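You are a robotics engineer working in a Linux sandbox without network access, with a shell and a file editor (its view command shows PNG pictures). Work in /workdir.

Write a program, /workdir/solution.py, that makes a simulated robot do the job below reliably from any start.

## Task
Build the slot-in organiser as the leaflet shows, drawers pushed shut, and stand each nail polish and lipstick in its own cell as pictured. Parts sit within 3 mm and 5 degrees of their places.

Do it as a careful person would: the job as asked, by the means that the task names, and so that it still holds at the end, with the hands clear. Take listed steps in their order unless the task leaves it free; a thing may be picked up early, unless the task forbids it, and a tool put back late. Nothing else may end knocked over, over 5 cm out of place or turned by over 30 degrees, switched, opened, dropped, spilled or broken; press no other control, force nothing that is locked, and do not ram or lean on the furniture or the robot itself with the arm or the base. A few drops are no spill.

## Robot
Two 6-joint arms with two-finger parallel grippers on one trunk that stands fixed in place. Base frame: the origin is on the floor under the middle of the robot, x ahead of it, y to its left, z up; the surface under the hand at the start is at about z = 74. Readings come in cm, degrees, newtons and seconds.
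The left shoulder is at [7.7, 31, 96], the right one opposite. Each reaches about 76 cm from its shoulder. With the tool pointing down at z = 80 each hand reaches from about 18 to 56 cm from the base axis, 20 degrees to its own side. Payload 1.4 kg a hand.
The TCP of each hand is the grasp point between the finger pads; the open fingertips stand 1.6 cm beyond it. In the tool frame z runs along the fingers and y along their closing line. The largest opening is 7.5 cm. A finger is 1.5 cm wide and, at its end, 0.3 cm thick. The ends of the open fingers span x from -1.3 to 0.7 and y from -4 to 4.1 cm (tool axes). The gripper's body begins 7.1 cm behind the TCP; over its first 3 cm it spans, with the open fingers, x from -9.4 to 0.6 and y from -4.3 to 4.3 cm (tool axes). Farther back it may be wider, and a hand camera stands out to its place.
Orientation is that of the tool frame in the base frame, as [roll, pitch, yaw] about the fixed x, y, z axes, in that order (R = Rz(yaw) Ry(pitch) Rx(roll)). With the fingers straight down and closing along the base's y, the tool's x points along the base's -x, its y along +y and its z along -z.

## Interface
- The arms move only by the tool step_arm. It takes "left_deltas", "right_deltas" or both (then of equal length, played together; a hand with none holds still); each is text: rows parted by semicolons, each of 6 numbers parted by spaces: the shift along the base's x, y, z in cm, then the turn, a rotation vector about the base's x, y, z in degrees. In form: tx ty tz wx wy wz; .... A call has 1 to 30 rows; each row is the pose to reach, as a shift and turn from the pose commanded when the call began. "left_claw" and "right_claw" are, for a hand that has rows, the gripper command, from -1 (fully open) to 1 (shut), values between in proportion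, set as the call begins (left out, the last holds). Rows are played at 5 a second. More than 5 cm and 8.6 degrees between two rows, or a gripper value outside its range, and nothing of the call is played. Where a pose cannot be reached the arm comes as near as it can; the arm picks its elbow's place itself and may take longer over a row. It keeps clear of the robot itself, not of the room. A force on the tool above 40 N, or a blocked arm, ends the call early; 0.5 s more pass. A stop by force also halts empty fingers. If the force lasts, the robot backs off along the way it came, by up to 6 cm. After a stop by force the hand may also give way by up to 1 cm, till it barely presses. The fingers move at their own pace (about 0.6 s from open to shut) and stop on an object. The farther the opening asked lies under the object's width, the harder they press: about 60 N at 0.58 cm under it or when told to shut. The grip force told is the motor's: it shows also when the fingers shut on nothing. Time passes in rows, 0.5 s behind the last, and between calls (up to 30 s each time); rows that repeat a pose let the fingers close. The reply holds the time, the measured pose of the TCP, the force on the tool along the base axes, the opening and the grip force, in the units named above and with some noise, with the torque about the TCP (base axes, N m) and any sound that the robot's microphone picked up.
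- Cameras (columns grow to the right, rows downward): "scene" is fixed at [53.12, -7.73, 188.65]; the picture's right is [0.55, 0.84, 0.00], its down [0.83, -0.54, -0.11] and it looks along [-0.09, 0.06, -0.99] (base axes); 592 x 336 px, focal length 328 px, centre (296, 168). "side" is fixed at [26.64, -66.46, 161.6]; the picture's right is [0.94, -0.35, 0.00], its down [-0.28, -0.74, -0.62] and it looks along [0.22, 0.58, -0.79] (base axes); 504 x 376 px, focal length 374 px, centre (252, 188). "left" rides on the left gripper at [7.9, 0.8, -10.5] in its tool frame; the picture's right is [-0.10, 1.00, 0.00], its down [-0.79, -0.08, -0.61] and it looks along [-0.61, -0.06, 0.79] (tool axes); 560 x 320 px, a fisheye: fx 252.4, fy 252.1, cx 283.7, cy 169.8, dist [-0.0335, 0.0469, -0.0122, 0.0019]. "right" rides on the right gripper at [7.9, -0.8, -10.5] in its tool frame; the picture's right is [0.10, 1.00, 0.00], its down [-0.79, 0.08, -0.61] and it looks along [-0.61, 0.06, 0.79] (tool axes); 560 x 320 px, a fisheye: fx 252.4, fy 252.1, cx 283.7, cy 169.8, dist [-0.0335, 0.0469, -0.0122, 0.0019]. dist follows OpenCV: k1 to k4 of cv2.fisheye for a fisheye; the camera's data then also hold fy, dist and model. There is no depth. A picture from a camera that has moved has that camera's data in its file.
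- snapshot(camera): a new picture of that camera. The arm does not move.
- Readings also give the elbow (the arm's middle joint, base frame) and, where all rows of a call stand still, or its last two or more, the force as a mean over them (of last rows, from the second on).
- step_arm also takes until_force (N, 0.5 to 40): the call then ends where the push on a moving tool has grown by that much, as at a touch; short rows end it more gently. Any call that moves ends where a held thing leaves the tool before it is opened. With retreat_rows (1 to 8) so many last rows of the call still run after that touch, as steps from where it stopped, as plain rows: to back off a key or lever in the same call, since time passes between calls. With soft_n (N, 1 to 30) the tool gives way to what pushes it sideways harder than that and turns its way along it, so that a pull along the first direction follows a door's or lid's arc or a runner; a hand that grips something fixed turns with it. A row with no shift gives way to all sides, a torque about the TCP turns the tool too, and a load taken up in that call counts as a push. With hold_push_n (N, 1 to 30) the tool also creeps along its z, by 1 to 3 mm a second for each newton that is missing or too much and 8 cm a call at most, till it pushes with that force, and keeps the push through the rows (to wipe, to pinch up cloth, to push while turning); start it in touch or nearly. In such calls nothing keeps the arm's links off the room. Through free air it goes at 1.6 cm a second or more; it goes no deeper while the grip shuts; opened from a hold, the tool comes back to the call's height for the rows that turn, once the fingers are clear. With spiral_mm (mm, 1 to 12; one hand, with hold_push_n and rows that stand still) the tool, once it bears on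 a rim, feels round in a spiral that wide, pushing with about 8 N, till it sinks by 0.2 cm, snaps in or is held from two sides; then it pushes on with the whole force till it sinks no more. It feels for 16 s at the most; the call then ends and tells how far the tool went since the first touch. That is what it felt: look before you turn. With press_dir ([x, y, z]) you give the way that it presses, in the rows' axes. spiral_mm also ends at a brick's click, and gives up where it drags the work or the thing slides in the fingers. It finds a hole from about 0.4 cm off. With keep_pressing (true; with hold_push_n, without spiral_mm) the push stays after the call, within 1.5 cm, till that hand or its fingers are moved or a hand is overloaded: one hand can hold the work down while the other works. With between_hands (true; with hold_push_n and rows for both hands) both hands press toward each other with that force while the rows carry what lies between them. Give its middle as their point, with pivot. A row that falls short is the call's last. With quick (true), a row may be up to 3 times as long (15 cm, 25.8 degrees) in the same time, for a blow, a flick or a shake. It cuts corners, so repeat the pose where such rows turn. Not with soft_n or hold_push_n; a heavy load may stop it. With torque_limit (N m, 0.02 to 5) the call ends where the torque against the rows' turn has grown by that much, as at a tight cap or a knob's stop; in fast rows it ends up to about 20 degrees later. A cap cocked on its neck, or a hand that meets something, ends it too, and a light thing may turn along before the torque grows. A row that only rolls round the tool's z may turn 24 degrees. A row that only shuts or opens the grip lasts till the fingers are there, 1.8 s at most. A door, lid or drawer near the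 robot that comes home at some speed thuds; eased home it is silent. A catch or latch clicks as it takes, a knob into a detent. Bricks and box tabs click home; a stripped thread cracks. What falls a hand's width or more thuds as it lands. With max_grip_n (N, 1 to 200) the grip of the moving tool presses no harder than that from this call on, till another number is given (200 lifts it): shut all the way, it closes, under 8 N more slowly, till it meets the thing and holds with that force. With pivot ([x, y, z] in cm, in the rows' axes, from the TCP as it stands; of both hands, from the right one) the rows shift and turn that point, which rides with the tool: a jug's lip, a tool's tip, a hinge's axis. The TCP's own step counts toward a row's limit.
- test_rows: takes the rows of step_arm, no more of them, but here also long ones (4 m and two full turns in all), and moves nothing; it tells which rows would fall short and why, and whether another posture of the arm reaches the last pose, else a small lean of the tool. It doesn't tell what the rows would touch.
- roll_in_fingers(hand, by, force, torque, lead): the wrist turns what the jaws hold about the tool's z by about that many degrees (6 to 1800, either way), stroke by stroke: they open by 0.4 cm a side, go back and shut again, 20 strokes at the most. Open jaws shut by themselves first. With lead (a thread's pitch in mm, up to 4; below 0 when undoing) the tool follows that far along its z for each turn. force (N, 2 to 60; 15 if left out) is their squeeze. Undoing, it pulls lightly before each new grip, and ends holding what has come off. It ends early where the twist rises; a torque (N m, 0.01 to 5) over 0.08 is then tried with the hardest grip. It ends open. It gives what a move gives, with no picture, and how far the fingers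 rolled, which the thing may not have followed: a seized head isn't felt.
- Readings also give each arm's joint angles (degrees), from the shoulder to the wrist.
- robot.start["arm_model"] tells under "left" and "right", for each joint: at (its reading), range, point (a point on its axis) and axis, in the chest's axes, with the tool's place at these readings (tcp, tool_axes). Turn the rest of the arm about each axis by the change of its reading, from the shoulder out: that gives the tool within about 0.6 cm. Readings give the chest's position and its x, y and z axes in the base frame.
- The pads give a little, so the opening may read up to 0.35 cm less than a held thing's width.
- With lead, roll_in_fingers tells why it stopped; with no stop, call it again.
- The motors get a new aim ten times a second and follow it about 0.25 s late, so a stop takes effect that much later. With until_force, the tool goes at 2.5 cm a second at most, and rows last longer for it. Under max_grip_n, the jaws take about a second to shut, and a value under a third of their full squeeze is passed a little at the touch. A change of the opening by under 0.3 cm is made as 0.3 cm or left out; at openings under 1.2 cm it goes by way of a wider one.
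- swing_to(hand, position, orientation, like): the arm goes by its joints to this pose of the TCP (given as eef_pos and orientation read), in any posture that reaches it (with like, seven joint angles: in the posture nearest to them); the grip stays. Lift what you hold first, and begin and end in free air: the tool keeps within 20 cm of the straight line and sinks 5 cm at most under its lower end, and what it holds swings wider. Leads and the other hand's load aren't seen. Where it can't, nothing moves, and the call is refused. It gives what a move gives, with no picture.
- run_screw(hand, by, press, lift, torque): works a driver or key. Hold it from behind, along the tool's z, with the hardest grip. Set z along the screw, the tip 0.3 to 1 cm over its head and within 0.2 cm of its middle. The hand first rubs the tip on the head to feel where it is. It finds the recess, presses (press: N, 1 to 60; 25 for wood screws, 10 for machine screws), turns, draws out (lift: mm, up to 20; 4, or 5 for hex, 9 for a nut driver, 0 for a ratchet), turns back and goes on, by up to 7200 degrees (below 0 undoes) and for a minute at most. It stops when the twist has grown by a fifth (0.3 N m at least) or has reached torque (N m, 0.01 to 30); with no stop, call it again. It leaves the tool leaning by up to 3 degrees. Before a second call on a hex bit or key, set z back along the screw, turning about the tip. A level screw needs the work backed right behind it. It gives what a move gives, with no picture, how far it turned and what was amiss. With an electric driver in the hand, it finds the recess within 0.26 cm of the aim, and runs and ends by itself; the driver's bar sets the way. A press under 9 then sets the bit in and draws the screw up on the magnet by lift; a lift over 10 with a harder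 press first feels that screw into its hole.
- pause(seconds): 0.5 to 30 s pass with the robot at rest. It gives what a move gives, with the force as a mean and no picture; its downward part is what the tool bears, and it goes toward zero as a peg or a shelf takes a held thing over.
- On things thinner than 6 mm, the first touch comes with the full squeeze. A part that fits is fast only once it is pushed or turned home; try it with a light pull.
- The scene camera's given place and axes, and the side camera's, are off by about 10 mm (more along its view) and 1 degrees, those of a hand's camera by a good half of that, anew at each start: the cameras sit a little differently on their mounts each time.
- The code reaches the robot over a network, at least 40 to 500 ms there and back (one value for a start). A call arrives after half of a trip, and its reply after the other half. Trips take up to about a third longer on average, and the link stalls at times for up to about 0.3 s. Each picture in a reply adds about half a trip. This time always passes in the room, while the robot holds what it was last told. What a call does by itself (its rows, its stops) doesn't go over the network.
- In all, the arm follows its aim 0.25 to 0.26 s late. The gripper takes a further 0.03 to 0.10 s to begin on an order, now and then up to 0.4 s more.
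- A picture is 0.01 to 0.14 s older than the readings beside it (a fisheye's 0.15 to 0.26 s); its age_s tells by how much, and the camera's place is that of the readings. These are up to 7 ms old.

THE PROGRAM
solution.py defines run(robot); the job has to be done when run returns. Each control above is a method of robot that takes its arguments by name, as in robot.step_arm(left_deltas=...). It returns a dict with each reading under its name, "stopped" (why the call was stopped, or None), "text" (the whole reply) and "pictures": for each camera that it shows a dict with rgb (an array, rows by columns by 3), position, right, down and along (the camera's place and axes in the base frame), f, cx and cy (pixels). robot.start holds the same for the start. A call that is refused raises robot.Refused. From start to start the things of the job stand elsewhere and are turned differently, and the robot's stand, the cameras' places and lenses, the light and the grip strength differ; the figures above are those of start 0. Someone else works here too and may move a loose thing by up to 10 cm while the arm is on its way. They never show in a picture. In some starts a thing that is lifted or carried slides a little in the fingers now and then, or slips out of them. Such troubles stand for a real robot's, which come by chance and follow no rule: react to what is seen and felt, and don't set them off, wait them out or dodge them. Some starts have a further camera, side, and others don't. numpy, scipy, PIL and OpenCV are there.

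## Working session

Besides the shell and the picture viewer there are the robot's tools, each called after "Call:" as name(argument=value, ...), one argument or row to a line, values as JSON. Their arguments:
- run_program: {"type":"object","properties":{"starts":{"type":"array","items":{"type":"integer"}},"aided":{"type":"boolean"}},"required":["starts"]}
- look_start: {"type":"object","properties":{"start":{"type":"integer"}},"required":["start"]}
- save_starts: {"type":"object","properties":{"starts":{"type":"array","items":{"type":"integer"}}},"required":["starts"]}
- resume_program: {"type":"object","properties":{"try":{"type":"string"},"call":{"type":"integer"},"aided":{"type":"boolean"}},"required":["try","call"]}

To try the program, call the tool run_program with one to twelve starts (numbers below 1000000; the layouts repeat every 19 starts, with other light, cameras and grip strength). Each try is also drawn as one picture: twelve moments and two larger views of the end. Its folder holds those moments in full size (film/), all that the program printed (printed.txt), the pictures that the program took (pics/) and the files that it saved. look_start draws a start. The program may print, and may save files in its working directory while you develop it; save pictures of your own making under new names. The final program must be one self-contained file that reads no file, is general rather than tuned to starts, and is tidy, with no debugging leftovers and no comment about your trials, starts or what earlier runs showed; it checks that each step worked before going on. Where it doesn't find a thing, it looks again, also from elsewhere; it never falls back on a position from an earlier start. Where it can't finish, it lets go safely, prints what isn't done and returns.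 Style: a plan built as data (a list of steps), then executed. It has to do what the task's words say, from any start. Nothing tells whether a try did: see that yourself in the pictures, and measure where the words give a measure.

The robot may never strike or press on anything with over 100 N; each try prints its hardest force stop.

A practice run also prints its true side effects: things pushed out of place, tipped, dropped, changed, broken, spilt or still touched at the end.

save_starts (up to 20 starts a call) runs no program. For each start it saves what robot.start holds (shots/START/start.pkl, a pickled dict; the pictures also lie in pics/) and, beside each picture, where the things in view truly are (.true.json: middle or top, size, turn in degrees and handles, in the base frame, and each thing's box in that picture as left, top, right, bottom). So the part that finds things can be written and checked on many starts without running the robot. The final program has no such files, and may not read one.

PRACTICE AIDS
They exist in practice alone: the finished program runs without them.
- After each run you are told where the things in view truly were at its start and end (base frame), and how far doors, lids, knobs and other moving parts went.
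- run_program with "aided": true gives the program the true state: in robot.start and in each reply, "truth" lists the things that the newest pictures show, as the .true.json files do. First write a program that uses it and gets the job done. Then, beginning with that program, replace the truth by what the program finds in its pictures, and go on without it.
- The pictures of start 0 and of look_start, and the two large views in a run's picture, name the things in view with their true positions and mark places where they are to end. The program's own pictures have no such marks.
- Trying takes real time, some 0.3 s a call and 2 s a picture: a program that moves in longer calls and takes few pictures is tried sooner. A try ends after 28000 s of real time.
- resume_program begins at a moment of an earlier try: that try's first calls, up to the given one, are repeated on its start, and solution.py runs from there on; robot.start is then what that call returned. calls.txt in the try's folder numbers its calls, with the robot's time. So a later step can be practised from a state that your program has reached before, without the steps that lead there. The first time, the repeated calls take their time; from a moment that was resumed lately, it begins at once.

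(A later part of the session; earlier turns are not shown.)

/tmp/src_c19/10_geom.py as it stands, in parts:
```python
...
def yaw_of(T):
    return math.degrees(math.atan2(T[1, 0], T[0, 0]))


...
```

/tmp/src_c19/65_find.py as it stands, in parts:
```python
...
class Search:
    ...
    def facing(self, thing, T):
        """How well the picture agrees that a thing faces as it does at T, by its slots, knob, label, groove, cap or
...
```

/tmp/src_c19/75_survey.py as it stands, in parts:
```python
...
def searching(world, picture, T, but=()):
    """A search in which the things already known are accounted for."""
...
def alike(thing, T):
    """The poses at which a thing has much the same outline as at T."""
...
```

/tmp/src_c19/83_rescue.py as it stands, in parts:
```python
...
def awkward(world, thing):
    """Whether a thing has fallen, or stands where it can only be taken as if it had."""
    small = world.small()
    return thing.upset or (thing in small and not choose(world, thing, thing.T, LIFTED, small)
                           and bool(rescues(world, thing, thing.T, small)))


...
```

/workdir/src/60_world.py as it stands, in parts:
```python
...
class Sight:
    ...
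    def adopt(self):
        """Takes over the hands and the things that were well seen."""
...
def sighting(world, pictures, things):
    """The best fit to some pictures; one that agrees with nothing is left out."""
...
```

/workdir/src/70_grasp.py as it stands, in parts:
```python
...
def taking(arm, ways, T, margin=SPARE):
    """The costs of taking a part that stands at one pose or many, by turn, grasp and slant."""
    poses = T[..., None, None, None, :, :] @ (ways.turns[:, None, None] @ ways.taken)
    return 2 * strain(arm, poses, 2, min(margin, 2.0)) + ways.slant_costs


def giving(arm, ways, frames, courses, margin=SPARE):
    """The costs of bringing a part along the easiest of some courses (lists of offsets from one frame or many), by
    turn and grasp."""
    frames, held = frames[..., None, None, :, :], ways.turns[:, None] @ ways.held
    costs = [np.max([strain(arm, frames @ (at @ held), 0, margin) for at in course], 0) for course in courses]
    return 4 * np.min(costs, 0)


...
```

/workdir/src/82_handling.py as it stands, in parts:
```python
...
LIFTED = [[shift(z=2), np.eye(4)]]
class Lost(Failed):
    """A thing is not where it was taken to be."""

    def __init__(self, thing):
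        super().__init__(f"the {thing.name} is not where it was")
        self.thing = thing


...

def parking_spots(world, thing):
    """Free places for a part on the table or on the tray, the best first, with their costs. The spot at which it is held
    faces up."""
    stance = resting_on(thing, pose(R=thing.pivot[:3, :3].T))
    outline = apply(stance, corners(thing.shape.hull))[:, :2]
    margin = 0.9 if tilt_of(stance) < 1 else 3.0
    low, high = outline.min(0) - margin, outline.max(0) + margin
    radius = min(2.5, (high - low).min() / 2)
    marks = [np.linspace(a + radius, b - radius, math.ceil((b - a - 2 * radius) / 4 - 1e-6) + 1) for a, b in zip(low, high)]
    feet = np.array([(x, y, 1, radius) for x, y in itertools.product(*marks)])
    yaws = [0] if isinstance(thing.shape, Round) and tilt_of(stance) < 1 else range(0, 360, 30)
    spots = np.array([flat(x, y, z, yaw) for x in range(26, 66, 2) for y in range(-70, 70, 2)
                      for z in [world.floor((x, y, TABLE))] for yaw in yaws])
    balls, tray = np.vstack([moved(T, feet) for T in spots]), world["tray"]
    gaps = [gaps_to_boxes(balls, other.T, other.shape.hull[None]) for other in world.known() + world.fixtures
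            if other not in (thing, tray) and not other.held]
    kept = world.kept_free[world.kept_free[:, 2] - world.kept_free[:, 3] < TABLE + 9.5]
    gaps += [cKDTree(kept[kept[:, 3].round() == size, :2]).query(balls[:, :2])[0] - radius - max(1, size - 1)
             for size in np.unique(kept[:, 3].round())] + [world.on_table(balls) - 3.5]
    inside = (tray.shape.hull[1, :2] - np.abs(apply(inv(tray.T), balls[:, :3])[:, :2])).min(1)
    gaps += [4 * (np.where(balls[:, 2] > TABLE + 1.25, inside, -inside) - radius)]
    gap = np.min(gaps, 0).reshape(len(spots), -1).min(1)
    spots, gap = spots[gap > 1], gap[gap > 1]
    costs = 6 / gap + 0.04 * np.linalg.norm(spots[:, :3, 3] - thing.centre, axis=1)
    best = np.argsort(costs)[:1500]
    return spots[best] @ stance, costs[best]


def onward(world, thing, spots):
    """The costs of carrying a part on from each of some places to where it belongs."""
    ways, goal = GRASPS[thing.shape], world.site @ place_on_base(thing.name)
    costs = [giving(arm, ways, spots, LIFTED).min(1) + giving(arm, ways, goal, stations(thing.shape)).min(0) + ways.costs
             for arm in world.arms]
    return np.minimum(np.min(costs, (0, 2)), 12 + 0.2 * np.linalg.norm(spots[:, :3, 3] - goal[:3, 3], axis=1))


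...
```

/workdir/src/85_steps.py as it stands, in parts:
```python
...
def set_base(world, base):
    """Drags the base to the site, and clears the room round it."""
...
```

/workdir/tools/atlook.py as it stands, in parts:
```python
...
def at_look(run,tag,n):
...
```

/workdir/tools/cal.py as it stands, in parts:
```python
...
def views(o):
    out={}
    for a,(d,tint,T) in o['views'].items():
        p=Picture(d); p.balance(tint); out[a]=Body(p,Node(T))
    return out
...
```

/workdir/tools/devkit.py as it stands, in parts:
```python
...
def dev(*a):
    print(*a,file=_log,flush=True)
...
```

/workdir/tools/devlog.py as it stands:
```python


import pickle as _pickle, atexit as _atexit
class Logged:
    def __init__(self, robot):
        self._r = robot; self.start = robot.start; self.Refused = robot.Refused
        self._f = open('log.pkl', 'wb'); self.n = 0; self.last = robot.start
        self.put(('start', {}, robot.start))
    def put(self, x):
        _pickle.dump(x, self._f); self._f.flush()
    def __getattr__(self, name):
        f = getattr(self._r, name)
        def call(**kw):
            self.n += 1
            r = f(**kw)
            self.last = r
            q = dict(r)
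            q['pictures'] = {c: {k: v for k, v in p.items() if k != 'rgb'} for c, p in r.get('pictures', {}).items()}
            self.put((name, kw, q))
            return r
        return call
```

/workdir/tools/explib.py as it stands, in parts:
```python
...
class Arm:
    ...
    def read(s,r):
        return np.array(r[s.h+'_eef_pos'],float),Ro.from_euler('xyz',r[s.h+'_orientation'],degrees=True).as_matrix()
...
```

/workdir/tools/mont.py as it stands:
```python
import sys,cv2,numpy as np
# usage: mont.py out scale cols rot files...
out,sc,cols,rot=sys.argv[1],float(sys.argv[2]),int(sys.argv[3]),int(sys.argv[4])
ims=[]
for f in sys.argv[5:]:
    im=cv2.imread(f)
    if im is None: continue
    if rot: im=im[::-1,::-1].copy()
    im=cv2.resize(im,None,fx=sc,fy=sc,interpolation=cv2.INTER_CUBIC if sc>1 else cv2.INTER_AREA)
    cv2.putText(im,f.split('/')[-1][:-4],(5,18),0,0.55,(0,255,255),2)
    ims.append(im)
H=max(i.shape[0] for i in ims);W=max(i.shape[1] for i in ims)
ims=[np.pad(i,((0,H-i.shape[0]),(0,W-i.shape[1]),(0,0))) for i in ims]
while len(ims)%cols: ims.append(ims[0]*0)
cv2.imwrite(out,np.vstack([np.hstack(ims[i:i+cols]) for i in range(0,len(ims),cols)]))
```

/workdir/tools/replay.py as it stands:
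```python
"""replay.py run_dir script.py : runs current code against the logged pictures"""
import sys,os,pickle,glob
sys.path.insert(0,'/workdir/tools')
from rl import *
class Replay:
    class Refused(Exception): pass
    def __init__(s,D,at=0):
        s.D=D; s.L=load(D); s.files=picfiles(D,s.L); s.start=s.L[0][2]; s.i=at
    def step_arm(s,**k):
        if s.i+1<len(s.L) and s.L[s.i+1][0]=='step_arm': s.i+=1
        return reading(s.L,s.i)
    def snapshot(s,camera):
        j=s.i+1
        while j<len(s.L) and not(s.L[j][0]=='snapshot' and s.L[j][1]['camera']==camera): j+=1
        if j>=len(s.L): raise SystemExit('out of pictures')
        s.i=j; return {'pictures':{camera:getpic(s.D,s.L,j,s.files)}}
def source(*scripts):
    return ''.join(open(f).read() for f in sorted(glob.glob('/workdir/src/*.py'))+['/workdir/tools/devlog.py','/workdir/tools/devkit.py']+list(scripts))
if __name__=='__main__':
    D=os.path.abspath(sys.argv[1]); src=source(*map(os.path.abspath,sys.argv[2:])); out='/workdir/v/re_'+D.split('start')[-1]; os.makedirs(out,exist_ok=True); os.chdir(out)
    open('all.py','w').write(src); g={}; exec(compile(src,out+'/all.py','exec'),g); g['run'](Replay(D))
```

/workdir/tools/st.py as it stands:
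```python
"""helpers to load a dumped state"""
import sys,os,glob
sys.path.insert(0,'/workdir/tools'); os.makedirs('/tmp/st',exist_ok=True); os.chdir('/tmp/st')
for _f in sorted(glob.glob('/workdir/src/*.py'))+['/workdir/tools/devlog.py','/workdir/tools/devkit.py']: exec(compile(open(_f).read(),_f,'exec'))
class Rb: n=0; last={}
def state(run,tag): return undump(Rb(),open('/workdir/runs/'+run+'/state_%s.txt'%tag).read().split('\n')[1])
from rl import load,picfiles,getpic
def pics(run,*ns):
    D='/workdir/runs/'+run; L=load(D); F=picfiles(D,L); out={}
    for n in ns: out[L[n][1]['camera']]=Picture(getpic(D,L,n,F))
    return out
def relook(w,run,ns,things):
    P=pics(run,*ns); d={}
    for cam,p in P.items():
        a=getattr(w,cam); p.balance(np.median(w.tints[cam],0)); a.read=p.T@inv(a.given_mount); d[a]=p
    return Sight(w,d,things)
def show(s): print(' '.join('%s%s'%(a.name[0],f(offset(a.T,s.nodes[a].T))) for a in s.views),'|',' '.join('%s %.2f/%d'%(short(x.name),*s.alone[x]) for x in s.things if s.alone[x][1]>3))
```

```bash
cd /workdir; grep -H "not where it was" runs/04[0-9]*/printed.txt runs/050*/printed.txt | sed 's/runs\///; s/\/printed.txt//; s/ is not where it was//' | awk '{k=$1" "$2; if(k!=p) printf "\n%s:", k; p=k; $1="";$2=""; printf "%s;", $0}' | cut -c1-150 | grep -v "lipstick\|polish" | tail -50; sed -n 1,75p src/70_grasp.py
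```

```text
043_start67:F 10:  c248 the second drawer;
043_start69:F 19:  c570 the deck;
043_start75:F 8:  c224 the first drawer;
044_start81:F 2:  c19 the base;
045_start81:F 19:  c501 the deck;  c508 the deck;
045_start81:F 22:  c628 the deck;
046_start89:F 7:  c224 the first drawer;
046_start89:F 15:  c487 the deck;
046_start91:F 2:  c17 the second drawer;
046_start97:F 2:  c19 the base;
046_start99:F 2:  c45 the base;
046_start99:F 6:  c173 the right side;  c178 the right side;
049_start110:F 2:  c18 the second drawer;  c26 the second drawer;  c34 the second drawer;  c44 the second drawer;  c53 the second drawer;  c62 the sec
049_start110:GAVE UP:  2 the second drawer;
050_start114:F 9:  c195 the first drawer;
050_start121:F 4:  c84 the base;


# ----------------------------------------------------------------------------------------------
# Ways to hold each kind of part
# ----------------------------------------------------------------------------------------------


def grasp(at, yaw=0.0, lean=0.0, slant=0.0):
    """The tool's pose with the fingertips at a pose. At yaw 0 the fingers close along y; they lean in the plane
    of their pads and slant out of it."""
    return at @ turn(z=yaw) @ turn(x=slant) @ turn(y=lean) @ DOWN @ shift(z=-TIP)


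def spot(point, facing=(0, 0, 0), cost=0.0):
    """A place for the fingertips, with its cost: the hand comes down along its z and closes along its y."""
    return pose(point, rot(facing)), cost


class Grasps:
    """The grasps of one kind of part at some spots; turns are those that leave the part alike. Fingers that slant turn
    the part as they shut, which may press its far edge down by no more than the dip. Grounded fingertips stand on
    their spot with their lowest corner."""

    def __init__(self, shape, spots, width, opening, slant=0, turns=(0,), ease=1.0, dip=np.inf, grounded=False, apart=5):
        self.width, self.opening = width, opening
        bulk, fingers = (hand_balls(opening)[(hand_balls(opening)[:, 3] > 1) == big] for big in (True, False))
        rows = [(at @ shift(z=0.65 * grounded * abs(math.sin(lean * RAD))), flip, lean, cost + (lean / 18) ** 2)
                for at, cost in spots for flip in (0, 180)[:1 + (len(turns) < 3)] for lean in range(-40, 41, apart)]
        rows = [row for row in rows if gaps_to_boxes(moved(grasp(*row[:3]), bulk), np.eye(4), shape.boxes).min() > 0.6]
        slants = np.linspace(-slant, slant, 9 if slant else 1)
        self.spots, self.costs = np.array([row[0] for row in rows]), np.array([row[3] for row in rows])
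        self.held = np.array([grasp(*row[:3]) for row in rows])
        self.taken = np.array([[grasp(*row[:3], angle) for angle in slants] for row in rows])
        gaps = [[gaps_to_boxes(moved(T, fingers), np.eye(4), shape.boxes).min() for T in row] for row in self.taken]
        dips = np.array([[-apply(T @ inv(held), corners(shape.hull))[:, 2].min() for T in row]
                         for held, row in zip(self.held, self.taken)])
        self.slant_costs = np.where(dips > dip, np.inf, (slants / 7) ** 2 / ease + 6 * ramp(np.array(gaps), 0.1, -0.4))
        self.turns = np.array([turn(z=angle) for angle in turns])


def along_top(xs, z):
    return [spot((x, 0, z), cost=0.15 * abs(x)) for x in xs]


def flat_rescues(shape, xs, turns=(0,)):
    """A flat part is pinched across its height from either face, or by its faces from below or at an end."""
    length, thick, height = np.ptp(shape.hull, axis=0)
    edges = [spot((x, side * deep, height / 2), (90 * side, 0, 0), cost + 0.2 * (length / 2 - abs(x)))
             for x in xs for side in (-1, 1) for deep, cost in ((thick / 2, 1), (thick / 2 + 0.7, 0))]
    faces = [spot((x, 0, 1.1), (0, 180, 0)) for x in xs]
    faces += [spot((side * (length / 2 - 0.9), 0, height / 2), (0, 90 * side, 0)) for side in (-1, 1)]
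    return [Grasps(shape, edges, height, min(OPEN, height + 1.6), 0, turns, grounded=True, apart=8),
            Grasps(shape, faces, thick, thick + 1.6, 12, turns, apart=10)]


def round_rescue(shape, heights, width, beyond):
    """A bottle is pinched from the side, with the fingertips a little beyond its axis."""
    spots = [spot((-side * beyond, 0, z), (0, 90 * side, 0)) for z in heights for side in (-1, 1)]
    return Grasps(shape, spots, width, width + 1.1, 0, range(0, 360, 10), grounded=True, apart=10)


# The base is held by the lip outside a groove, with one finger in that groove.
LIPS = [spot((x, 5.04, GROOVE_FLOOR), cost=0.1 * abs(x)) for x in (-6, 0, 6)]
LIPS += [spot((x, y, GROOVE_FLOOR), (0, 0, 90), 0.6) for x in (-10.24, 10.24) for y in (-2.5, 1)]
BOTH_WAYS, ALL_ROUND = (0, 180), range(0, 360, 15)
GRASPS = {
    BACK: Grasps(BACK, along_top((-6, -3, 0, 3, 6), 4.0), 0.6, 3.0, 12, BOTH_WAYS),
    SIDE: Grasps(SIDE, along_top((-2.5, 0, 1.2), 4.0), 0.6, 3.0, 12),
    LONG: Grasps(LONG, along_top((-6.5, -2.2, 2.2, 6.5), 1.8), 0.4, 2.5, 12, BOTH_WAYS),
    SHORT: Grasps(SHORT, along_top((-2.1, 2.1), 1.9), 0.4, 2.5, 12, BOTH_WAYS),
    DECK: Grasps(DECK, [spot((x, -4.3, 1.7), cost=0.4 * abs(x)) for x in (-2.2, 0, 2.2)], 0.8, 3.2, 36, ease=6, dip=1.7),
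    DRAWER: Grasps(DRAWER, [spot((0, -3.17, 3.15))], 0.3, 2.8, 24, ease=3, dip=1.7),
    BASE: Grasps(BASE, LIPS, 1.6, 2.4, 8, grounded=True),
    RACK: Grasps(RACK, [spot((0, RAILS["middle divider"][2], TRAY_FLOOR))], 1.4, 2.5, 16),
    **{SHAPES[name]: Grasps(SHAPES[name], along_top([0], 5.8), 1.48, 3.6, 0, ALL_ROUND) for name in POLISHES},
```

View /workdir/runs/050_start121/L0086.jpg

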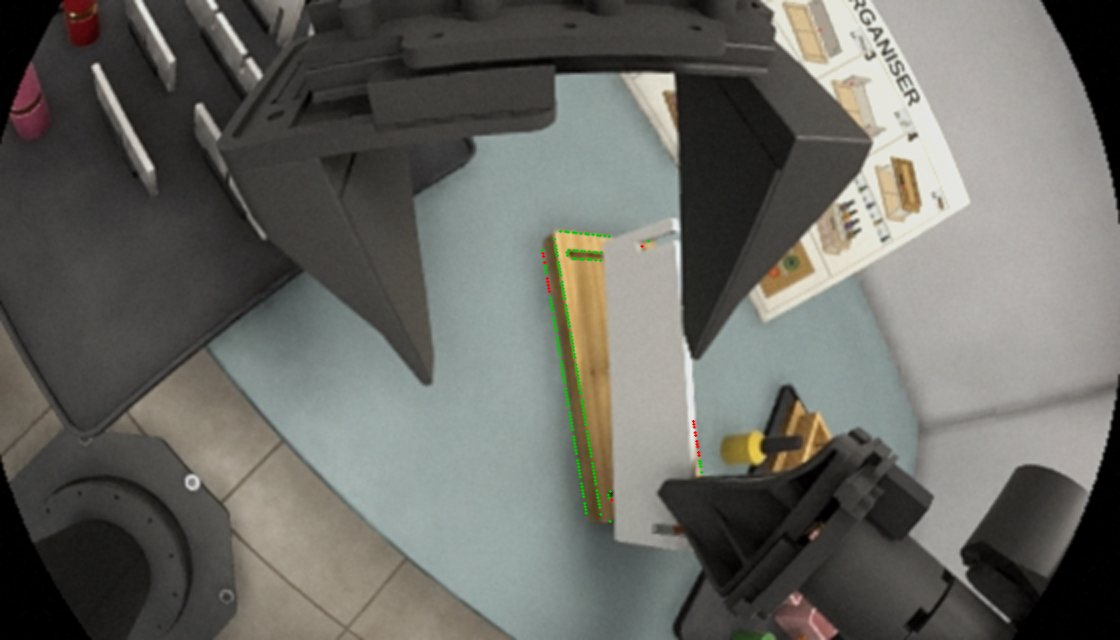

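```bash
cd /workdir; sed -n 75,178p src/70_grasp.py; grep -n "def awkward" -A52 src/83_rescue.py; bash tools/log.sh 049_start106 2 | head -12 | cut -c1-150
```

```text
    **{SHAPES[name]: Grasps(SHAPES[name], along_top([0], 5.8), 1.48, 3.6, 0, ALL_ROUND) for name in POLISHES},
    **{SHAPES[name]: Grasps(SHAPES[name], along_top([0], 5.2), 2.2, 4.0, 0, ALL_ROUND) for name in LIPSTICKS}}

# Further grasps for parts that have fallen; they do not serve at the part's place.
RESCUES = {
    BACK: flat_rescues(BACK, (-7.5, -4, 0, 4, 7.5), BOTH_WAYS), SIDE: flat_rescues(SIDE, (-3.8, 2.2)),
    LONG: flat_rescues(LONG, (-7.5, -2.2, 2.2, 7.5), BOTH_WAYS), SHORT: flat_rescues(SHORT, (-3.2, 3.2), BOTH_WAYS),
    DECK: [], DRAWER: [],
    **{SHAPES[name]: [round_rescue(SHAPES[name], [1.8], 3.06, 0.6), round_rescue(SHAPES[name], [6.4], 1.48, 0.6)]
       for name in POLISHES},
    **{SHAPES[name]: [round_rescue(SHAPES[name], [1.4, 5.6], 2.2, 0.6)] for name in LIPSTICKS}}

# How far a planned pose keeps from the limits of reach: if there is a choice, as a rule, and at a pinch.
AMPLE, SPARE, BARELY = 2.2, 0.7, 0.1

# A way to carry a part: the arm, the grasp, and the part's turn and the slant as it is taken and its turn as it is set.
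Hold = collections.namedtuple("Hold", "cost arm ways index take slant give")


def strain(arm, poses, lift=0.0, margin=SPARE):
    """How much it costs an arm to be at true poses, and above them by a lift; infinite where it cannot."""
    slack = np.minimum(arm.slack(poses), arm.slack(shift(z=lift) @ poses)) if lift else arm.slack(poses)
    lowest = (poses[..., 2, :3] @ BULK[:, :3].T - BULK[:, 3]).min(-1) + poses[..., 2, 3]
    return np.where((slack > margin) & (lowest > TABLE), 2.0 / np.maximum(slack - margin + SPARE, SPARE) ** 2, np.inf)


def taking(arm, ways, T, margin=SPARE):
    """The costs of taking a part that stands at one pose or many, by turn, grasp and slant."""
    poses = T[..., None, None, None, :, :] @ (ways.turns[:, None, None] @ ways.taken)
    return 2 * strain(arm, poses, 2, min(margin, 2.0)) + ways.slant_costs


def giving(arm, ways, frames, courses, margin=SPARE):
    """The costs of bringing a part along the easiest of some courses (lists of offsets from one frame or many), by
    turn and grasp."""
    frames, held = frames[..., None, None, :, :], ways.turns[:, None] @ ways.held
    costs = [np.max([strain(arm, frames @ (at @ held), 0, margin) for at in course], 0) for course in courses]
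    return 4 * np.min(costs, 0)


def shyness(thing, grips):
    """A cost for grips that are like those with which a thing was missed."""
    return sum(5 * ramp(np.einsum("...ij,ij->...", grips[..., :3, :3], grip[:3, :3]), 2.85, 3) for grip in thing.missed)


def crowding(world, costs, poses, opening, but):
    """Adds to finite costs for a hand that comes close to other things; infinite where it touches them."""
    costs, finite = costs.copy(), np.isfinite(costs)
    if finite.any():
        balls = hand_balls(opening)
        fingers, bulk = (world.room(poses[finite], balls[(balls[:, 3] > 1.5) == big], but) for big in (False, True))
        gap = np.minimum(fingers, bulk)
        costs[finite] += np.where(gap > 0.1, 0.8 / np.maximum(gap, 0.1) + 5 * ramp(bulk, 1.8, 0), np.inf)
    return costs


def cheapest(arm, ways, take, give):
    """The hold with the least sum of the costs of taking and giving."""
    total = take.min((0, 2)) + give.min(0) + ways.costs
    index = np.argmin(total)
    turned, slant = np.unravel_index(np.argmin(take[:, index]), take[:, index].shape)
    return Hold(total[index], arm, ways, index, ways.turns[turned], slant, ways.turns[np.argmin(give[:, index])])


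def few_cheapest(arm, ways, take, give, count):
    """So many holds that are unlike each other."""
    for _ in range(count):
        hold = cheapest(arm, ways, take, give)
        take[:, max(0, hold.index - 2):hold.index + 3] = np.inf
        yield hold


def ranked(holds):
    return sorted((hold for hold in holds if np.isfinite(hold.cost)), key=lambda hold: hold.cost)


def choose(world, thing, frame, courses, but=(), margin=SPARE):
    """The best way to carry a thing from where it stands along a course in a frame, or None."""
    ways, holds, but = GRASPS[thing.shape], [], [thing, *but]
    grips = ways.turns[:, None, None] @ ways.taken
    for arm in world.arms:
        take = taking(arm, ways, thing.T, margin) + shyness(thing, grips)
        give = giving(arm, ways, frame, courses, margin)
        rough = take.min((0, 2)) + give.min(0) + ways.costs
        idle = np.argsort(rough)[min(40, np.isfinite(rough).sum()):]
        take[:, idle], give[:, idle] = np.inf, np.inf
        for back in (0, 4):
            take = crowding(world, take, thing.T @ grips @ shift(z=-back), ways.opening, but)
        for at in (courses[0][0], courses[0][-1]):
            give = crowding(world, give, frame @ at @ ways.turns[:, None] @ ways.held, ways.width + 1.2, but)
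        holds.append(cheapest(arm, ways, take, give))
    return next(iter(ranked(holds)), None)


def rescues(world, thing, T, but=()):
    """Ways to take up a thing that lies at a pose, the best first. The fingertips may end on what it lies on."""
    holds = []
    for arm, ways in itertools.product(world.arms, [GRASPS[thing.shape]] + RESCUES[thing.shape]):
        grips = ways.turns[:, None, None] @ ways.taken
        take = taking(arm, ways, T, 2 * BARELY) + shyness(thing, grips) + 4 * (1 + (T @ grips)[..., 2, 2])
        for back in (0.35, 3, 6):
            take = crowding(world, take, T @ grips @ shift(z=-back), ways.opening, [thing, *but])
        holds += few_cheapest(arm, ways, take, np.zeros((1, len(ways.costs))), 5)
    return ranked(holds)
16:def awkward(world, thing):
17-    """Whether a thing has fallen, or stands where it can only be taken as if it had."""
18-    small = world.small()
19-    return thing.upset or (thing in small and not choose(world, thing, thing.T, LIFTED, small)
20-                           and bool(rescues(world, thing, thing.T, small)))
21-
22-
23-def promising(world, thing, holds):
24-    """The first of some holds from which a thing can be passed on to a grasp that serves at its place, or else the first."""
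25-    return next((hold for hold in holds[:8] if hold.ways is GRASPS[thing.shape]
26-                 or shortest_relay(world, thing, hold.arm, hold.ways.held[hold.index], hold.ways.width)), holds[0])
27-
28-
29-def take_up(world, thing):
30-    """Takes up a thing that lies in any way. What hinders that is moved first, or else the thing is drawn out."""
31-    for _ in range(4):
32-        holds = rescues(world, thing, thing.T)
33-        if holds:
34-            return pick(world, thing, promising(world, thing, holds))
35-        holds = rescues(world, thing, thing.T, world.small())
36-        if holds:
37-            clear(world, hand_at(thing.T, holds[0]), but=[thing])
38-        else:
39-            draw_out(world, thing)
40-    raise Failed(f"the {thing.name} cannot be taken up")
41-
42-
43-def slides(world, thing):
44-    """Free ways to slide a thing along and across itself, with one corner at most: the shifts at their steps."""
45-    along = unit(thing.T[:3, 2 if isinstance(thing.shape, Round) else 0] * (1, 1, 0))
46-    strides, but = 2.5 * np.array([along, np.cross(UP, along)]), [thing] + world.small()
47-    least = min(0.0, world.room(thing.T[None], thing.balls, but)[0]) - 0.25
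48-
49-    def onwards(way, stride):
50-        for _ in range(9):
51-            way = way + [way[-1] + stride]
52-            T = pose(way[-1]) @ thing.T
53-            if world.room(T[None], thing.balls, but)[0] < least or world.on_table(apply(T, thing.middle)) < 6:
54-                return
55-            yield way
56-
57-    for first, second in (strides, strides[::-1]):
58-        for way in [*onwards([np.zeros(3)], first), *onwards([np.zeros(3)], -first)]:
59-            yield from [way, *onwards(way, second), *onwards(way, -second)]
60-
61-
62-def draw_out(world, thing):
63-    """Presses the shut fingertips on a thing that lies and slides it to where it can be taken up."""
64-    top = pose(thing.centre + np.ptp(thing.shape.hull, axis=0).min() / 2 * UP)
65-    tips = np.array([grasp(top @ shift(z=0.65 * math.sin(lean * RAD)), yaw, side * lean)
66-                     for yaw in range(0, 360, 30) for lean in (0, 15, 30, 45) for side in (-1, 1)])
67-    plans = []
68-    for way in sorted(slides(world, thing), key=len):
## 2 set_base base 0
  SEIZE right ways 0 cost 1.2 [0.0 -3.2 3.1] tool tilt 0
  L17 0.3s r[-0.09 -0.21 -0.12 -0.4 -0.1 0.1] | firdra 0.98/183 tra 0.95/28 bas 0.84/104 
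  L20 0.3s r[-0.03 -0.02 0.01 -0.0 0.1 -0.1] | firdra 0.97/211 tra 0.93/30 bas 0.68/53 
  L26 0.1s r[0.58 -0.03 0.16 -0.3 0.5 -0.1] | firdra 0.93/191 teapol 0.29/64 secdra 0.98/28 grip[0.02 -0.07 -0.05 -0.3 0.2 0.0]
  L32 0.3s r[0.15 0.11 -0.03 1.0 0.3 0.5] | firdra 0.87/203 teapol 0.99/36 tra 0.52/27 
  L34 0.4s r[0.02 0.15 0.01 0.0 -0.2 0.1] | bas 0.98/321 tra 0.13/27 rac 1.00/20 
  L37 0.3s r[-0.01 0.16 0.01 -0.1 0.0 -0.3] | bas 0.96/326 tra 0.16/23 rac 1.00/17 
  L44 0.2s r[-0.15 -0.21 0.02 0.1 -0.4 0.0] | bas 0.99/312 purlip 1.00/6 rac 1.00/19 
  SEIZE right ways 0 cost 1.1 [0.0 0.0 5.2] tool tilt 0
  L47 0.2s r[-0.39 -0.58 0.32 0.2 -0.6 0.0] | pinlip 1.00/46 rac 0.87/33 middiv 0.98/51 
  L50 0.2s r[-0.02 -0.04 0.03 0.0 0.0 -0.1] | pinlip 0.98/61 rac 0.76/41 middiv 1.00/60 
```

```bash
cd /workdir; cat > /tmp/a.py <<'E'
exec(open('/workdir/tools/st.py').read())
np.set_printoptions(precision=1,suppress=True,linewidth=170)
import traceback
w=state('049_start106','2'); print('106 site',w.site[:2,3],yaw_of(w.site),w.rack_near[:2,3])
w=state('050_start125','2')
t=w['first drawer']
def park(world,thing):
    print('park',thing.name,'awkward',awkward(world,thing), 'kept',len(world.kept_free))
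    ways,(spots,costs)=thing.ways,parking_spots(world,thing)
    print(len(spots), np.unique(spots[:,:2,3].round(),axis=0).tolist())
    for arm in world.arms:
        print(arm.name,'taking',taking(arm,ways,thing.T).min(),'giving',np.isfinite(giving(arm,ways,spots,LIFTED).min(1)).any(1).sum())
        print('  both',np.isfinite(giving(arm, ways, spots, LIFTED).min(1) + taking(arm, ways, thing.T).min((0, 2))).any(1).sum())
    traceback.print_stack(limit=5)
    raise SystemExit
set_base(w,w['base'])
E
python3 /tmp/a.py
```

```text
106 site [ 40.5 -16. ] -135.0 [31.1 11. ]
park first drawer awkward False kept 6741
484 [[34.0, 32.0], [34.0, 34.0], [34.0, 36.0], [34.0, 38.0], [34.0, 40.0], [34.0, 42.0], [34.0, 44.0], [36.0, 32.0], [36.0, 34.0], [36.0, 36.0], [36.0, 38.0], [36.0, 40.0], [36.0, 42.0], [36.0, 44.0], [36.0, 46.0], [38.0, 32.0], [38.0, 34.0], [38.0, 36.0], [38.0, 38.0], [38.0, 40.0], [38.0, 42.0], [38.0, 44.0], [38.0, 46.0], [40.0, 32.0], [40.0, 34.0], [40.0, 36.0], [40.0, 38.0], [40.0, 40.0], [40.0, 42.0], [40.0, 44.0], [40.0, 46.0], [40.0, 48.0], [42.0, 32.0], [42.0, 34.0], [42.0, 36.0], [42.0, 38.0], [42.0, 40.0], [42.0, 42.0], [42.0, 44.0], [42.0, 46.0], [42.0, 48.0], [44.0, 32.0], [44.0, 34.0], [44.0, 36.0], [44.0, 38.0], [44.0, 40.0], [44.0, 42.0], [44.0, 44.0], [44.0, 46.0], [44.0, 48.0]]
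left taking inf giving 478
  both 0
right taking 0.05445126167211532 giving 0
  both 0  File "/workdir/src/85_steps.py", line 93, in set_base
    slide(world, base, world.site, 2.0, (1.3, 5), vias)
  File "/workdir/src/85_steps.py", line 85, in slide
    drag(world, thing, *plan[0], pull)
  File "/workdir/src/82_handling.py", line 277, in drag
    clear(world, np.vstack(swept + [hand]), but=set(riders) - set(in_the_way(world, hand[:first], 0.5)))
  File "/workdir/src/82_handling.py", line 230, in clear
    park(world, thing)
  File "/tmp/a.py", line 14, in park
    traceback.print_stack(limit=5)
```

```bash
cd /workdir; cat > /tmp/a.py <<'E'
exec(open('/workdir/tools/st.py').read())
np.set_printoptions(precision=1,suppress=True,linewidth=170)
import inspect as I
src=open('/workdir/src/82_handling.py').read()
a=src.index('def parking_spots'); b=src.index('def onward')
exec(src[a:b].replace('gap > 1]','gap > 0.05]').replace('[:1500]','[:15000]').replace('costs = 6 / gap','globals()["G"]=gap; costs = 6 / gap').replace('return spots[best]','globals()["G"]=gap[best]; return spots[best]'))
w=state('050_start125','2')
print(w.top, w.right.wall)
def park(world,thing):
    ways,(spots,costs)=thing.ways,parking_spots(world,thing)
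    arm=world.right
    c=(giving(arm, ways, spots, LIFTED).min(1) + taking(arm, ways, thing.T).min((0, 2))).min(1)
    on=onward(world,thing,spots)
    for k in np.flatnonzero(spots[:,1,3]<0)[:40]: print(spots[k,:3,3],round(yaw_of(spots[k])),round(G[k],2),round(c[k],1),round(on[k],1))
    raise SystemExit
set_base(w,w['base'])
E
python3 /tmp/a.py; python3 tools/mont.py v/m.png 2 1 0 runs/050_start125/pics/000_scene.png
```

```text
[[   1.    -0.   -96.2]
 [  -0.9   -0.5   -6. ]
 [   0.    -1.   -99.1]
 [   1.    -0.1  -93.3]
 [  -1.     0.    24.2]
 [  -1.     0.    24.6]
 [  -0.4    0.9  -33.9]
 [  -0.7    0.7  -16.8]
 [   0.2    1.   -72. ]
 [   0.     1.   -58.9]
 [   0.     1.   -60.3]
 [   0.7   -0.7 -114.7]
 [   0.9   -0.4  -97.6]
 [   0.9   -0.4  -96.5]
 [   0.9   -0.4  -96.6]] -101.05775508824857
[ 64. -70.  74.] 120 0.96 inf 24.3
[ 64. -70.  74.] -60 0.96 inf 24.3
[ 50. -70.  74.] 90 0.76 inf 23.7
[ 50. -70.  74.] -90 0.76 1.3 23.7
[ 50. -70.  74.] 60 0.45 inf 23.7
[ 50. -70.  74.] -120 0.45 inf 23.7
```

```bash
cd /workdir; cat tools/atlook.py; cat tools/ed.py; sed -n 260,398p src/60_world.py
```

```text
"""at_look(run, tag, n): replays a step from its state up to look n; gives world, pictures, things"""
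exec(open('/workdir/tools/st.py').read())
from replay import Replay
import re
class Stop(BaseException): pass
class Rp(Replay):
    n=property(lambda s:s.i+s.off); last=property(lambda s:s.L[s.i][2])
def at_look(run,tag,n):
    global sighting
    R=Rp('/workdir/runs/'+run); first=int(re.search(r'^ +[Lc](\d+) ',open(R.D+'/dev.txt').read(),re.M)[1]); R.off=first-1 if first>8 else 0
    c,s=open(R.D+'/state_%s.txt'%tag).read().split('\n'); R.i=int(c)-R.off; w=undump(R,s); s0=sighting; got=[]
    def hook(world,pictures,things):
        if R.n>=n: got.extend([world,pictures,things]); raise Stop
        return s0(world,pictures,things)
    sighting=hook; st=PLAN[int(tag.strip('f').split('_')[0])]
    try: st.action(w,*map(w.things.get,st.things))
    except Stop: pass
    finally: sighting=s0
    print('stopped at',R.n); return got
def _p(f): return '/workdir/'+(f if '/' in f else 'src/%s.py'%f)
def sub(f,a,b):
    f=_p(f); s=open(f).read(); assert s.count(a)==1,(f,s.count(a),a); open(f,'w').write(s.replace(a,b))
def between(f,a,b,new):
    """replaces from the start of a up to the start of b (b=None: end)"""
    f=_p(f); s=open(f).read(); assert s.count(a)==1,(f,s.count(a),a); i=s.index(a); j=len(s) if b is None else s.index(b,i+1)
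    open(f,'w').write(s[:i]+new+s[j:])
    over 1, the hands and what they hold are sought farther from where they are taken to be."""

    def __init__(self, world, pictures, things, wider=1.0):
        self.world, self.wider = world, wider
        self.things = [thing for thing in things if thing.at is not None]
        self.nodes = {each: Node(each.T) for each in world.arms + world.known()}
        self.views = {arm: Body(picture, self.nodes[arm], arm.mount) for arm, picture in pictures.items()}
        self.bodies = {thing: Body(thing.shape, self.nodes[thing], shaded=world.shaded(thing)) for thing in world.known()}
        near = [thing for thing in world.known() if thing not in self.things
                and any(np.linalg.norm(thing.centre - other.centre) < 22 for other in self.things)]
        self.screens = [self.bodies[thing] for thing in near]
        self.screens += [Body(Gripper(arm.opening), self.nodes[arm]) for arm in world.arms]
        self.last, self.alone, self.shown, self.strays = None, {}, {}, []

    def _see(self, fit, arms, things, bodies=None):
        rest = [self.bodies[thing] for thing in self.things if thing not in things]
        for arm in arms:
            fit.see(self.views[arm], bodies or [self.bodies[thing] for thing in things], rest + self.screens)
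        return fit

    def _sweep(self, fit, mover, radius, tries):
        """Sweeps for a hand or a thing, and takes along what rides on it."""
        before = self.nodes[mover].T
        for reach in (radius, 20)[:1 + (radius > 45)]:
            fit.sweep(round(reach), tries)
        for thing in self.bodies:
            if thing.rides_on(mover):
                self.nodes[thing].T = self.nodes[mover].T @ inv(before) @ self.nodes[thing].T

    def _spread(self, thing):
        if thing in self.strays:
            return FALLEN if thing.upset else ROUGH * (1.2, 1.2, 1, 1, 1, 1.5)
        widest = np.minimum(4 * thing.spread, IN_HAND * self.wider / 1.5)
        return np.maximum(thing.spread, widest) if thing.held and self.wider > 1 else thing.spread

    def _tie(self, fit, thing):
        fit.tie(self.nodes[thing], self.nodes.get(thing.on), thing.at, self._spread(thing), thing.pivot)

    def _sweep_hand(self, arm):
        standing = [thing for thing in self.things if not thing.held]
        loose = min([thing.spread[:2].max() for thing in standing if thing.on is None], default=0.0)
        spread = arm.spread(self.wider) + rotated(np.diag([loose, loose, 0, 0, 0, loose * 2]) ** 2, arm.read[:3, :3].T)
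        size, fit = math.sqrt(np.diag(spread) @ [1, 1, 1, 0.1, 0.1, 0.1] / 3), Fit()
        fit.tie(self.nodes[arm], None, arm.T, spread)
        self._see(fit, [arm], standing)
        if arm.holds in self.things:
            held = Body(arm.holds.shape, self.nodes[arm], inv(self.nodes[arm].T) @ self.nodes[arm.holds].T)
            self._see(fit, [other for other in self.views if other is not arm], [arm.holds], [held])
        if size > 0.1:
            self._sweep(fit, arm, min(70, 8 + 30 * size), 1200 if self.wider == 1 else 3600)

    def _sweep_thing(self, thing, arms):
        spread, fit = self._spread(thing), Fit()
        size = spread[:3].max() + 0.1 * spread[3:].max()
        if size > 0.35:
            self._tie(fit, thing)
            self._sweep(self._see(fit, arms, [thing]), thing, min(40, 6 + 20 * size), 600)

    def fit(self):
        """Sweeps for each hand, then for each uncertain thing, and refines all together. A loose thing that does not
        show among others that do is sought farther off."""
        for arm in sorted(self.views, key=lambda each: each.holds is not None):
            if arm.holds in self.things and len(self.views) > 1:
                self._sweep_thing(arm.holds, [arm])
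            self._sweep_hand(arm)
        for thing in self.things:
            if thing.held or len(self.things) > 1:
                self._sweep_thing(thing, self.views)
        self.settle()
        if any(self.sure(thing, 30) for thing in self.things if not thing.held):
            self.strays = [thing for thing in self.things
                           if thing.on is None and self.shown[thing][0] < 0.5 and self.shown[thing][1] > 20]
        for thing in self.strays:
            self._sweep_thing(thing, self.views)
        return self.settle() if self.strays else self

    def settle(self):
        self.last = fit = Fit()
        for arm in self.views:
            fit.tie(self.nodes[arm], None, arm.T, arm.spread(self.wider))
        for thing in self.things:
            self._tie(fit, thing)
        self._see(fit, self.views, self.things).refine()
        self.alone = {thing: fit.support(self.bodies[thing]) for thing in self.things}
        for thing in self.things:
            shares, pieces = np.array([self.alone[each] for each in self.things if each is thing or each.rides_on(thing)]).T
            self.shown[thing] = (shares @ pieces / max(pieces.sum(), 1e-6), pieces.sum())
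        return self

    def borne_out(self):
        """How well the worst of the pictures, and what the hands hold, agree with the fit."""
        shares = [self.last.support(view=view) for view in self.views.values()]
        shares += [np.add(self.shown[thing], (0.25 * isinstance(thing.shape, Round), 0))
                   for thing in self.things if thing.held]
        return min([share for share, pieces in shares if pieces > 15], default=0.0)

    def merit(self):
        """By how many pieces the fit is borne out rather than not."""
        share, pieces = self.last.support()
        return (share - 0.45) * pieces

    def sure(self, thing, pieces=15):
        """Whether a thing, with what it carries, showed where it was fitted. One that was lost often may show poorly."""
        least = (0.42 if isinstance(thing.shape, Round) else 0.58) * (1 - 0.08 * min(thing.losses, 3))
        least += 0.1 * (thing in self.strays)
        return (np.array([self.shown[thing], self.alone[thing]]) > [(least, pieces), (0.7, 40)]).all(1).any()

    def placed(self, arm):
        """Whether the pictures tell where a hand is: by what it sees, or by what it is seen to hold."""
        shares = [self.last.support(self.bodies[thing], self.views[arm]) for thing in self.things if not thing.held]
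        shares += [self.last.support(self.bodies[arm.holds], view) for other, view in self.views.items()
                   if arm.holds in self.things and other is not arm and self.placed(other)]
        return self.last.support(view=self.views[arm])[0] > 0.45 and any(s > 0.62 and n > 15 for s, n in shares)

    def adopt(self):
        """Takes over the hands and the things that were well seen."""
        for arm in filter(self.placed, self.views):
            arm.learn(self.nodes[arm].T, self.last.doubt(self.nodes[arm]))
        for thing in filter(self.sure, self.things):
            node = self.nodes[thing]
            thing.at = node.T if thing.on is None else inv(self.nodes[thing.on].T) @ node.T
            if thing.on is None:
                to_pivot = adjoint(inv(thing.pivot))
                left = np.sqrt(np.diag(to_pivot @ self.last.doubt(node) @ to_pivot.T))
                thing.spread = np.minimum(self._spread(thing), np.maximum(left, [0.1, 0.1, 0.03, 0.1, 0.1, 0.4]))
            elif thing.held and len(self.views) > 1:
                thing.spread = np.minimum(thing.spread, IN_HAND / 2.5)
        return self


def sighting(world, pictures, things):
    """The best fit to some pictures; one that agrees with nothing is left out."""
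    sight = Sight(world, pictures, things).fit()
    for wider, search in ((1.0, Sight.settle), (2.5, Sight.fit)):
        if sight.borne_out() < 0.68:
            other = search(Sight(world, pictures, things, wider))
            sight = other if other.last.support()[0] > sight.last.support()[0] + 0.04 else sight
    good = {arm: picture for arm, picture in pictures.items() if arm.holds or sight.placed(arm)}
    return sighting(world, good, things) if 0 < len(good) < len(pictures) else sight
```

```bash
cd /workdir; rm -rf /tmp/src_c20; cp -r src /tmp/src_c20; cat > /tmp/t.py <<'E'
exec(open('/workdir/tools/atlook.py').read())
import sys
for run in sys.argv[1:]:
    txt=open('/workdir/runs/'+run+'/dev.txt').read().split('\n')
    tag=None
    for i,l in enumerate(txt):
        m=re.match(r'== (\S+) call',l)
        if m: tag=m[1]
        if 'SEIZE' in l and '[0.0 -3.2 3.1]' in l and tag in ('2','9','11'):
            n=next(int(re.match(r' +L(\d+)',x)[1]) for x in txt[i:] if re.match(r' +L\d+',x))
            try:
                so=sys.stdout; sys.stdout=open('/dev/null','w')
                w,P,things=at_look(run,tag,n); s=sighting(w,P,things).adopt()
            except Exception as e:
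                sys.stdout=so; print(run,n,'err',e); continue
            t=things[0]; arm=next(iter(P))
            se=searching(w,P[arm],s.views[arm].T,but=[t])
            m=[round(float(se.facing(t,T)),2) for T in alike(t,t.T)]
            sys.stdout=so
            print(run,n,t.name,m,flush=True)
E
(python3 /tmp/t.py 050_start11{0,3,4,5,6,7} > /tmp/o1 2>&1 &  python3 /tmp/t.py 050_start1{18,19,20,22} 049_start10{1,4,6} > /tmp/o2 2>&1; wait); cat /tmp/o1 /tmp/o2 | tail -40
```

```text
050_start110 15 second drawer [0.8, 0.0, -0.2, -0.2]
050_start110 233 first drawer [0.33, -0.2, -0.2, -0.2]
050_start110 250 first drawer [0.52, -0.2, -0.2, -0.2]
050_start110 291 second drawer [0.55, 0.0, -0.2, -0.2]
050_start110 308 second drawer [0.45, -0.2, -0.2, -0.2]
050_start113 223 first drawer [0.44, -0.2, -0.2, 0.0]
050_start113 264 second drawer [0.59, -0.2, -0.2, -0.2]
050_start114 192 first drawer [0.62, -0.2, -0.2, -0.2]
050_start114 241 second drawer [0.8, -0.2, -0.2, -0.2]
050_start115 184 first drawer [0.55, -0.2, -0.2, 0.0]
050_start115 225 second drawer [-0.2, -0.2, 0.8, -0.2]
050_start116 219 first drawer [0.47, -0.2, -0.2, 0.0]
050_start116 259 second drawer [0.57, -0.2, -0.2, -0.2]
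050_start117 172 first drawer [0.67, -0.2, -0.2, -0.2]
050_start117 213 second drawer [0.75, -0.2, -0.2, -0.2]
050_start118 17 first drawer [0.37, -0.2, -0.2, -0.2]
050_start118 202 first drawer [0.59, -0.2, -0.2, 0.0]
050_start118 244 second drawer [0.62, -0.2, -0.2, -0.2]
050_start119 224 first drawer [0.54, -0.2, -0.2, -0.2]
050_start119 265 second drawer [0.8, 0.0, -0.2, -0.2]
050_start119 282 second drawer [0.57, -0.2, -0.2, -0.2]
050_start120 29 second drawer [0.63, 0.0, -0.2, -0.2]
050_start120 268 first drawer [0.69, -0.2, -0.2, -0.2]
050_start120 310 second drawer [0.61, -0.2, -0.2, -0.2]
050_start122 156 first drawer [0.78, -0.2, -0.2, -0.2]
050_start122 197 second drawer [0.6, -0.2, -0.2, -0.2]
049_start101 17 first drawer [0.79, 0.0, -0.2, -0.2]
049_start101 257 first drawer [0.63, 0.0, -0.2, -0.2]
049_start101 304 second drawer [0.8, -0.2, -0.2, -0.2]
049_start104 18 second drawer [0.72, -0.2, -0.2, -0.2]
049_start104 267 first drawer [0.8, -0.2, -0.2, 0.0]
049_start104 308 second drawer [0.8, -0.2, -0.2, -0.2]
049_start106 17 first drawer [0.76, -0.2, -0.2, -0.2]
049_start106 249 first drawer [0.58, -0.2, -0.2, 0.0]
049_start106 292 second drawer [0.8, -0.2, -0.2, -0.2]
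```

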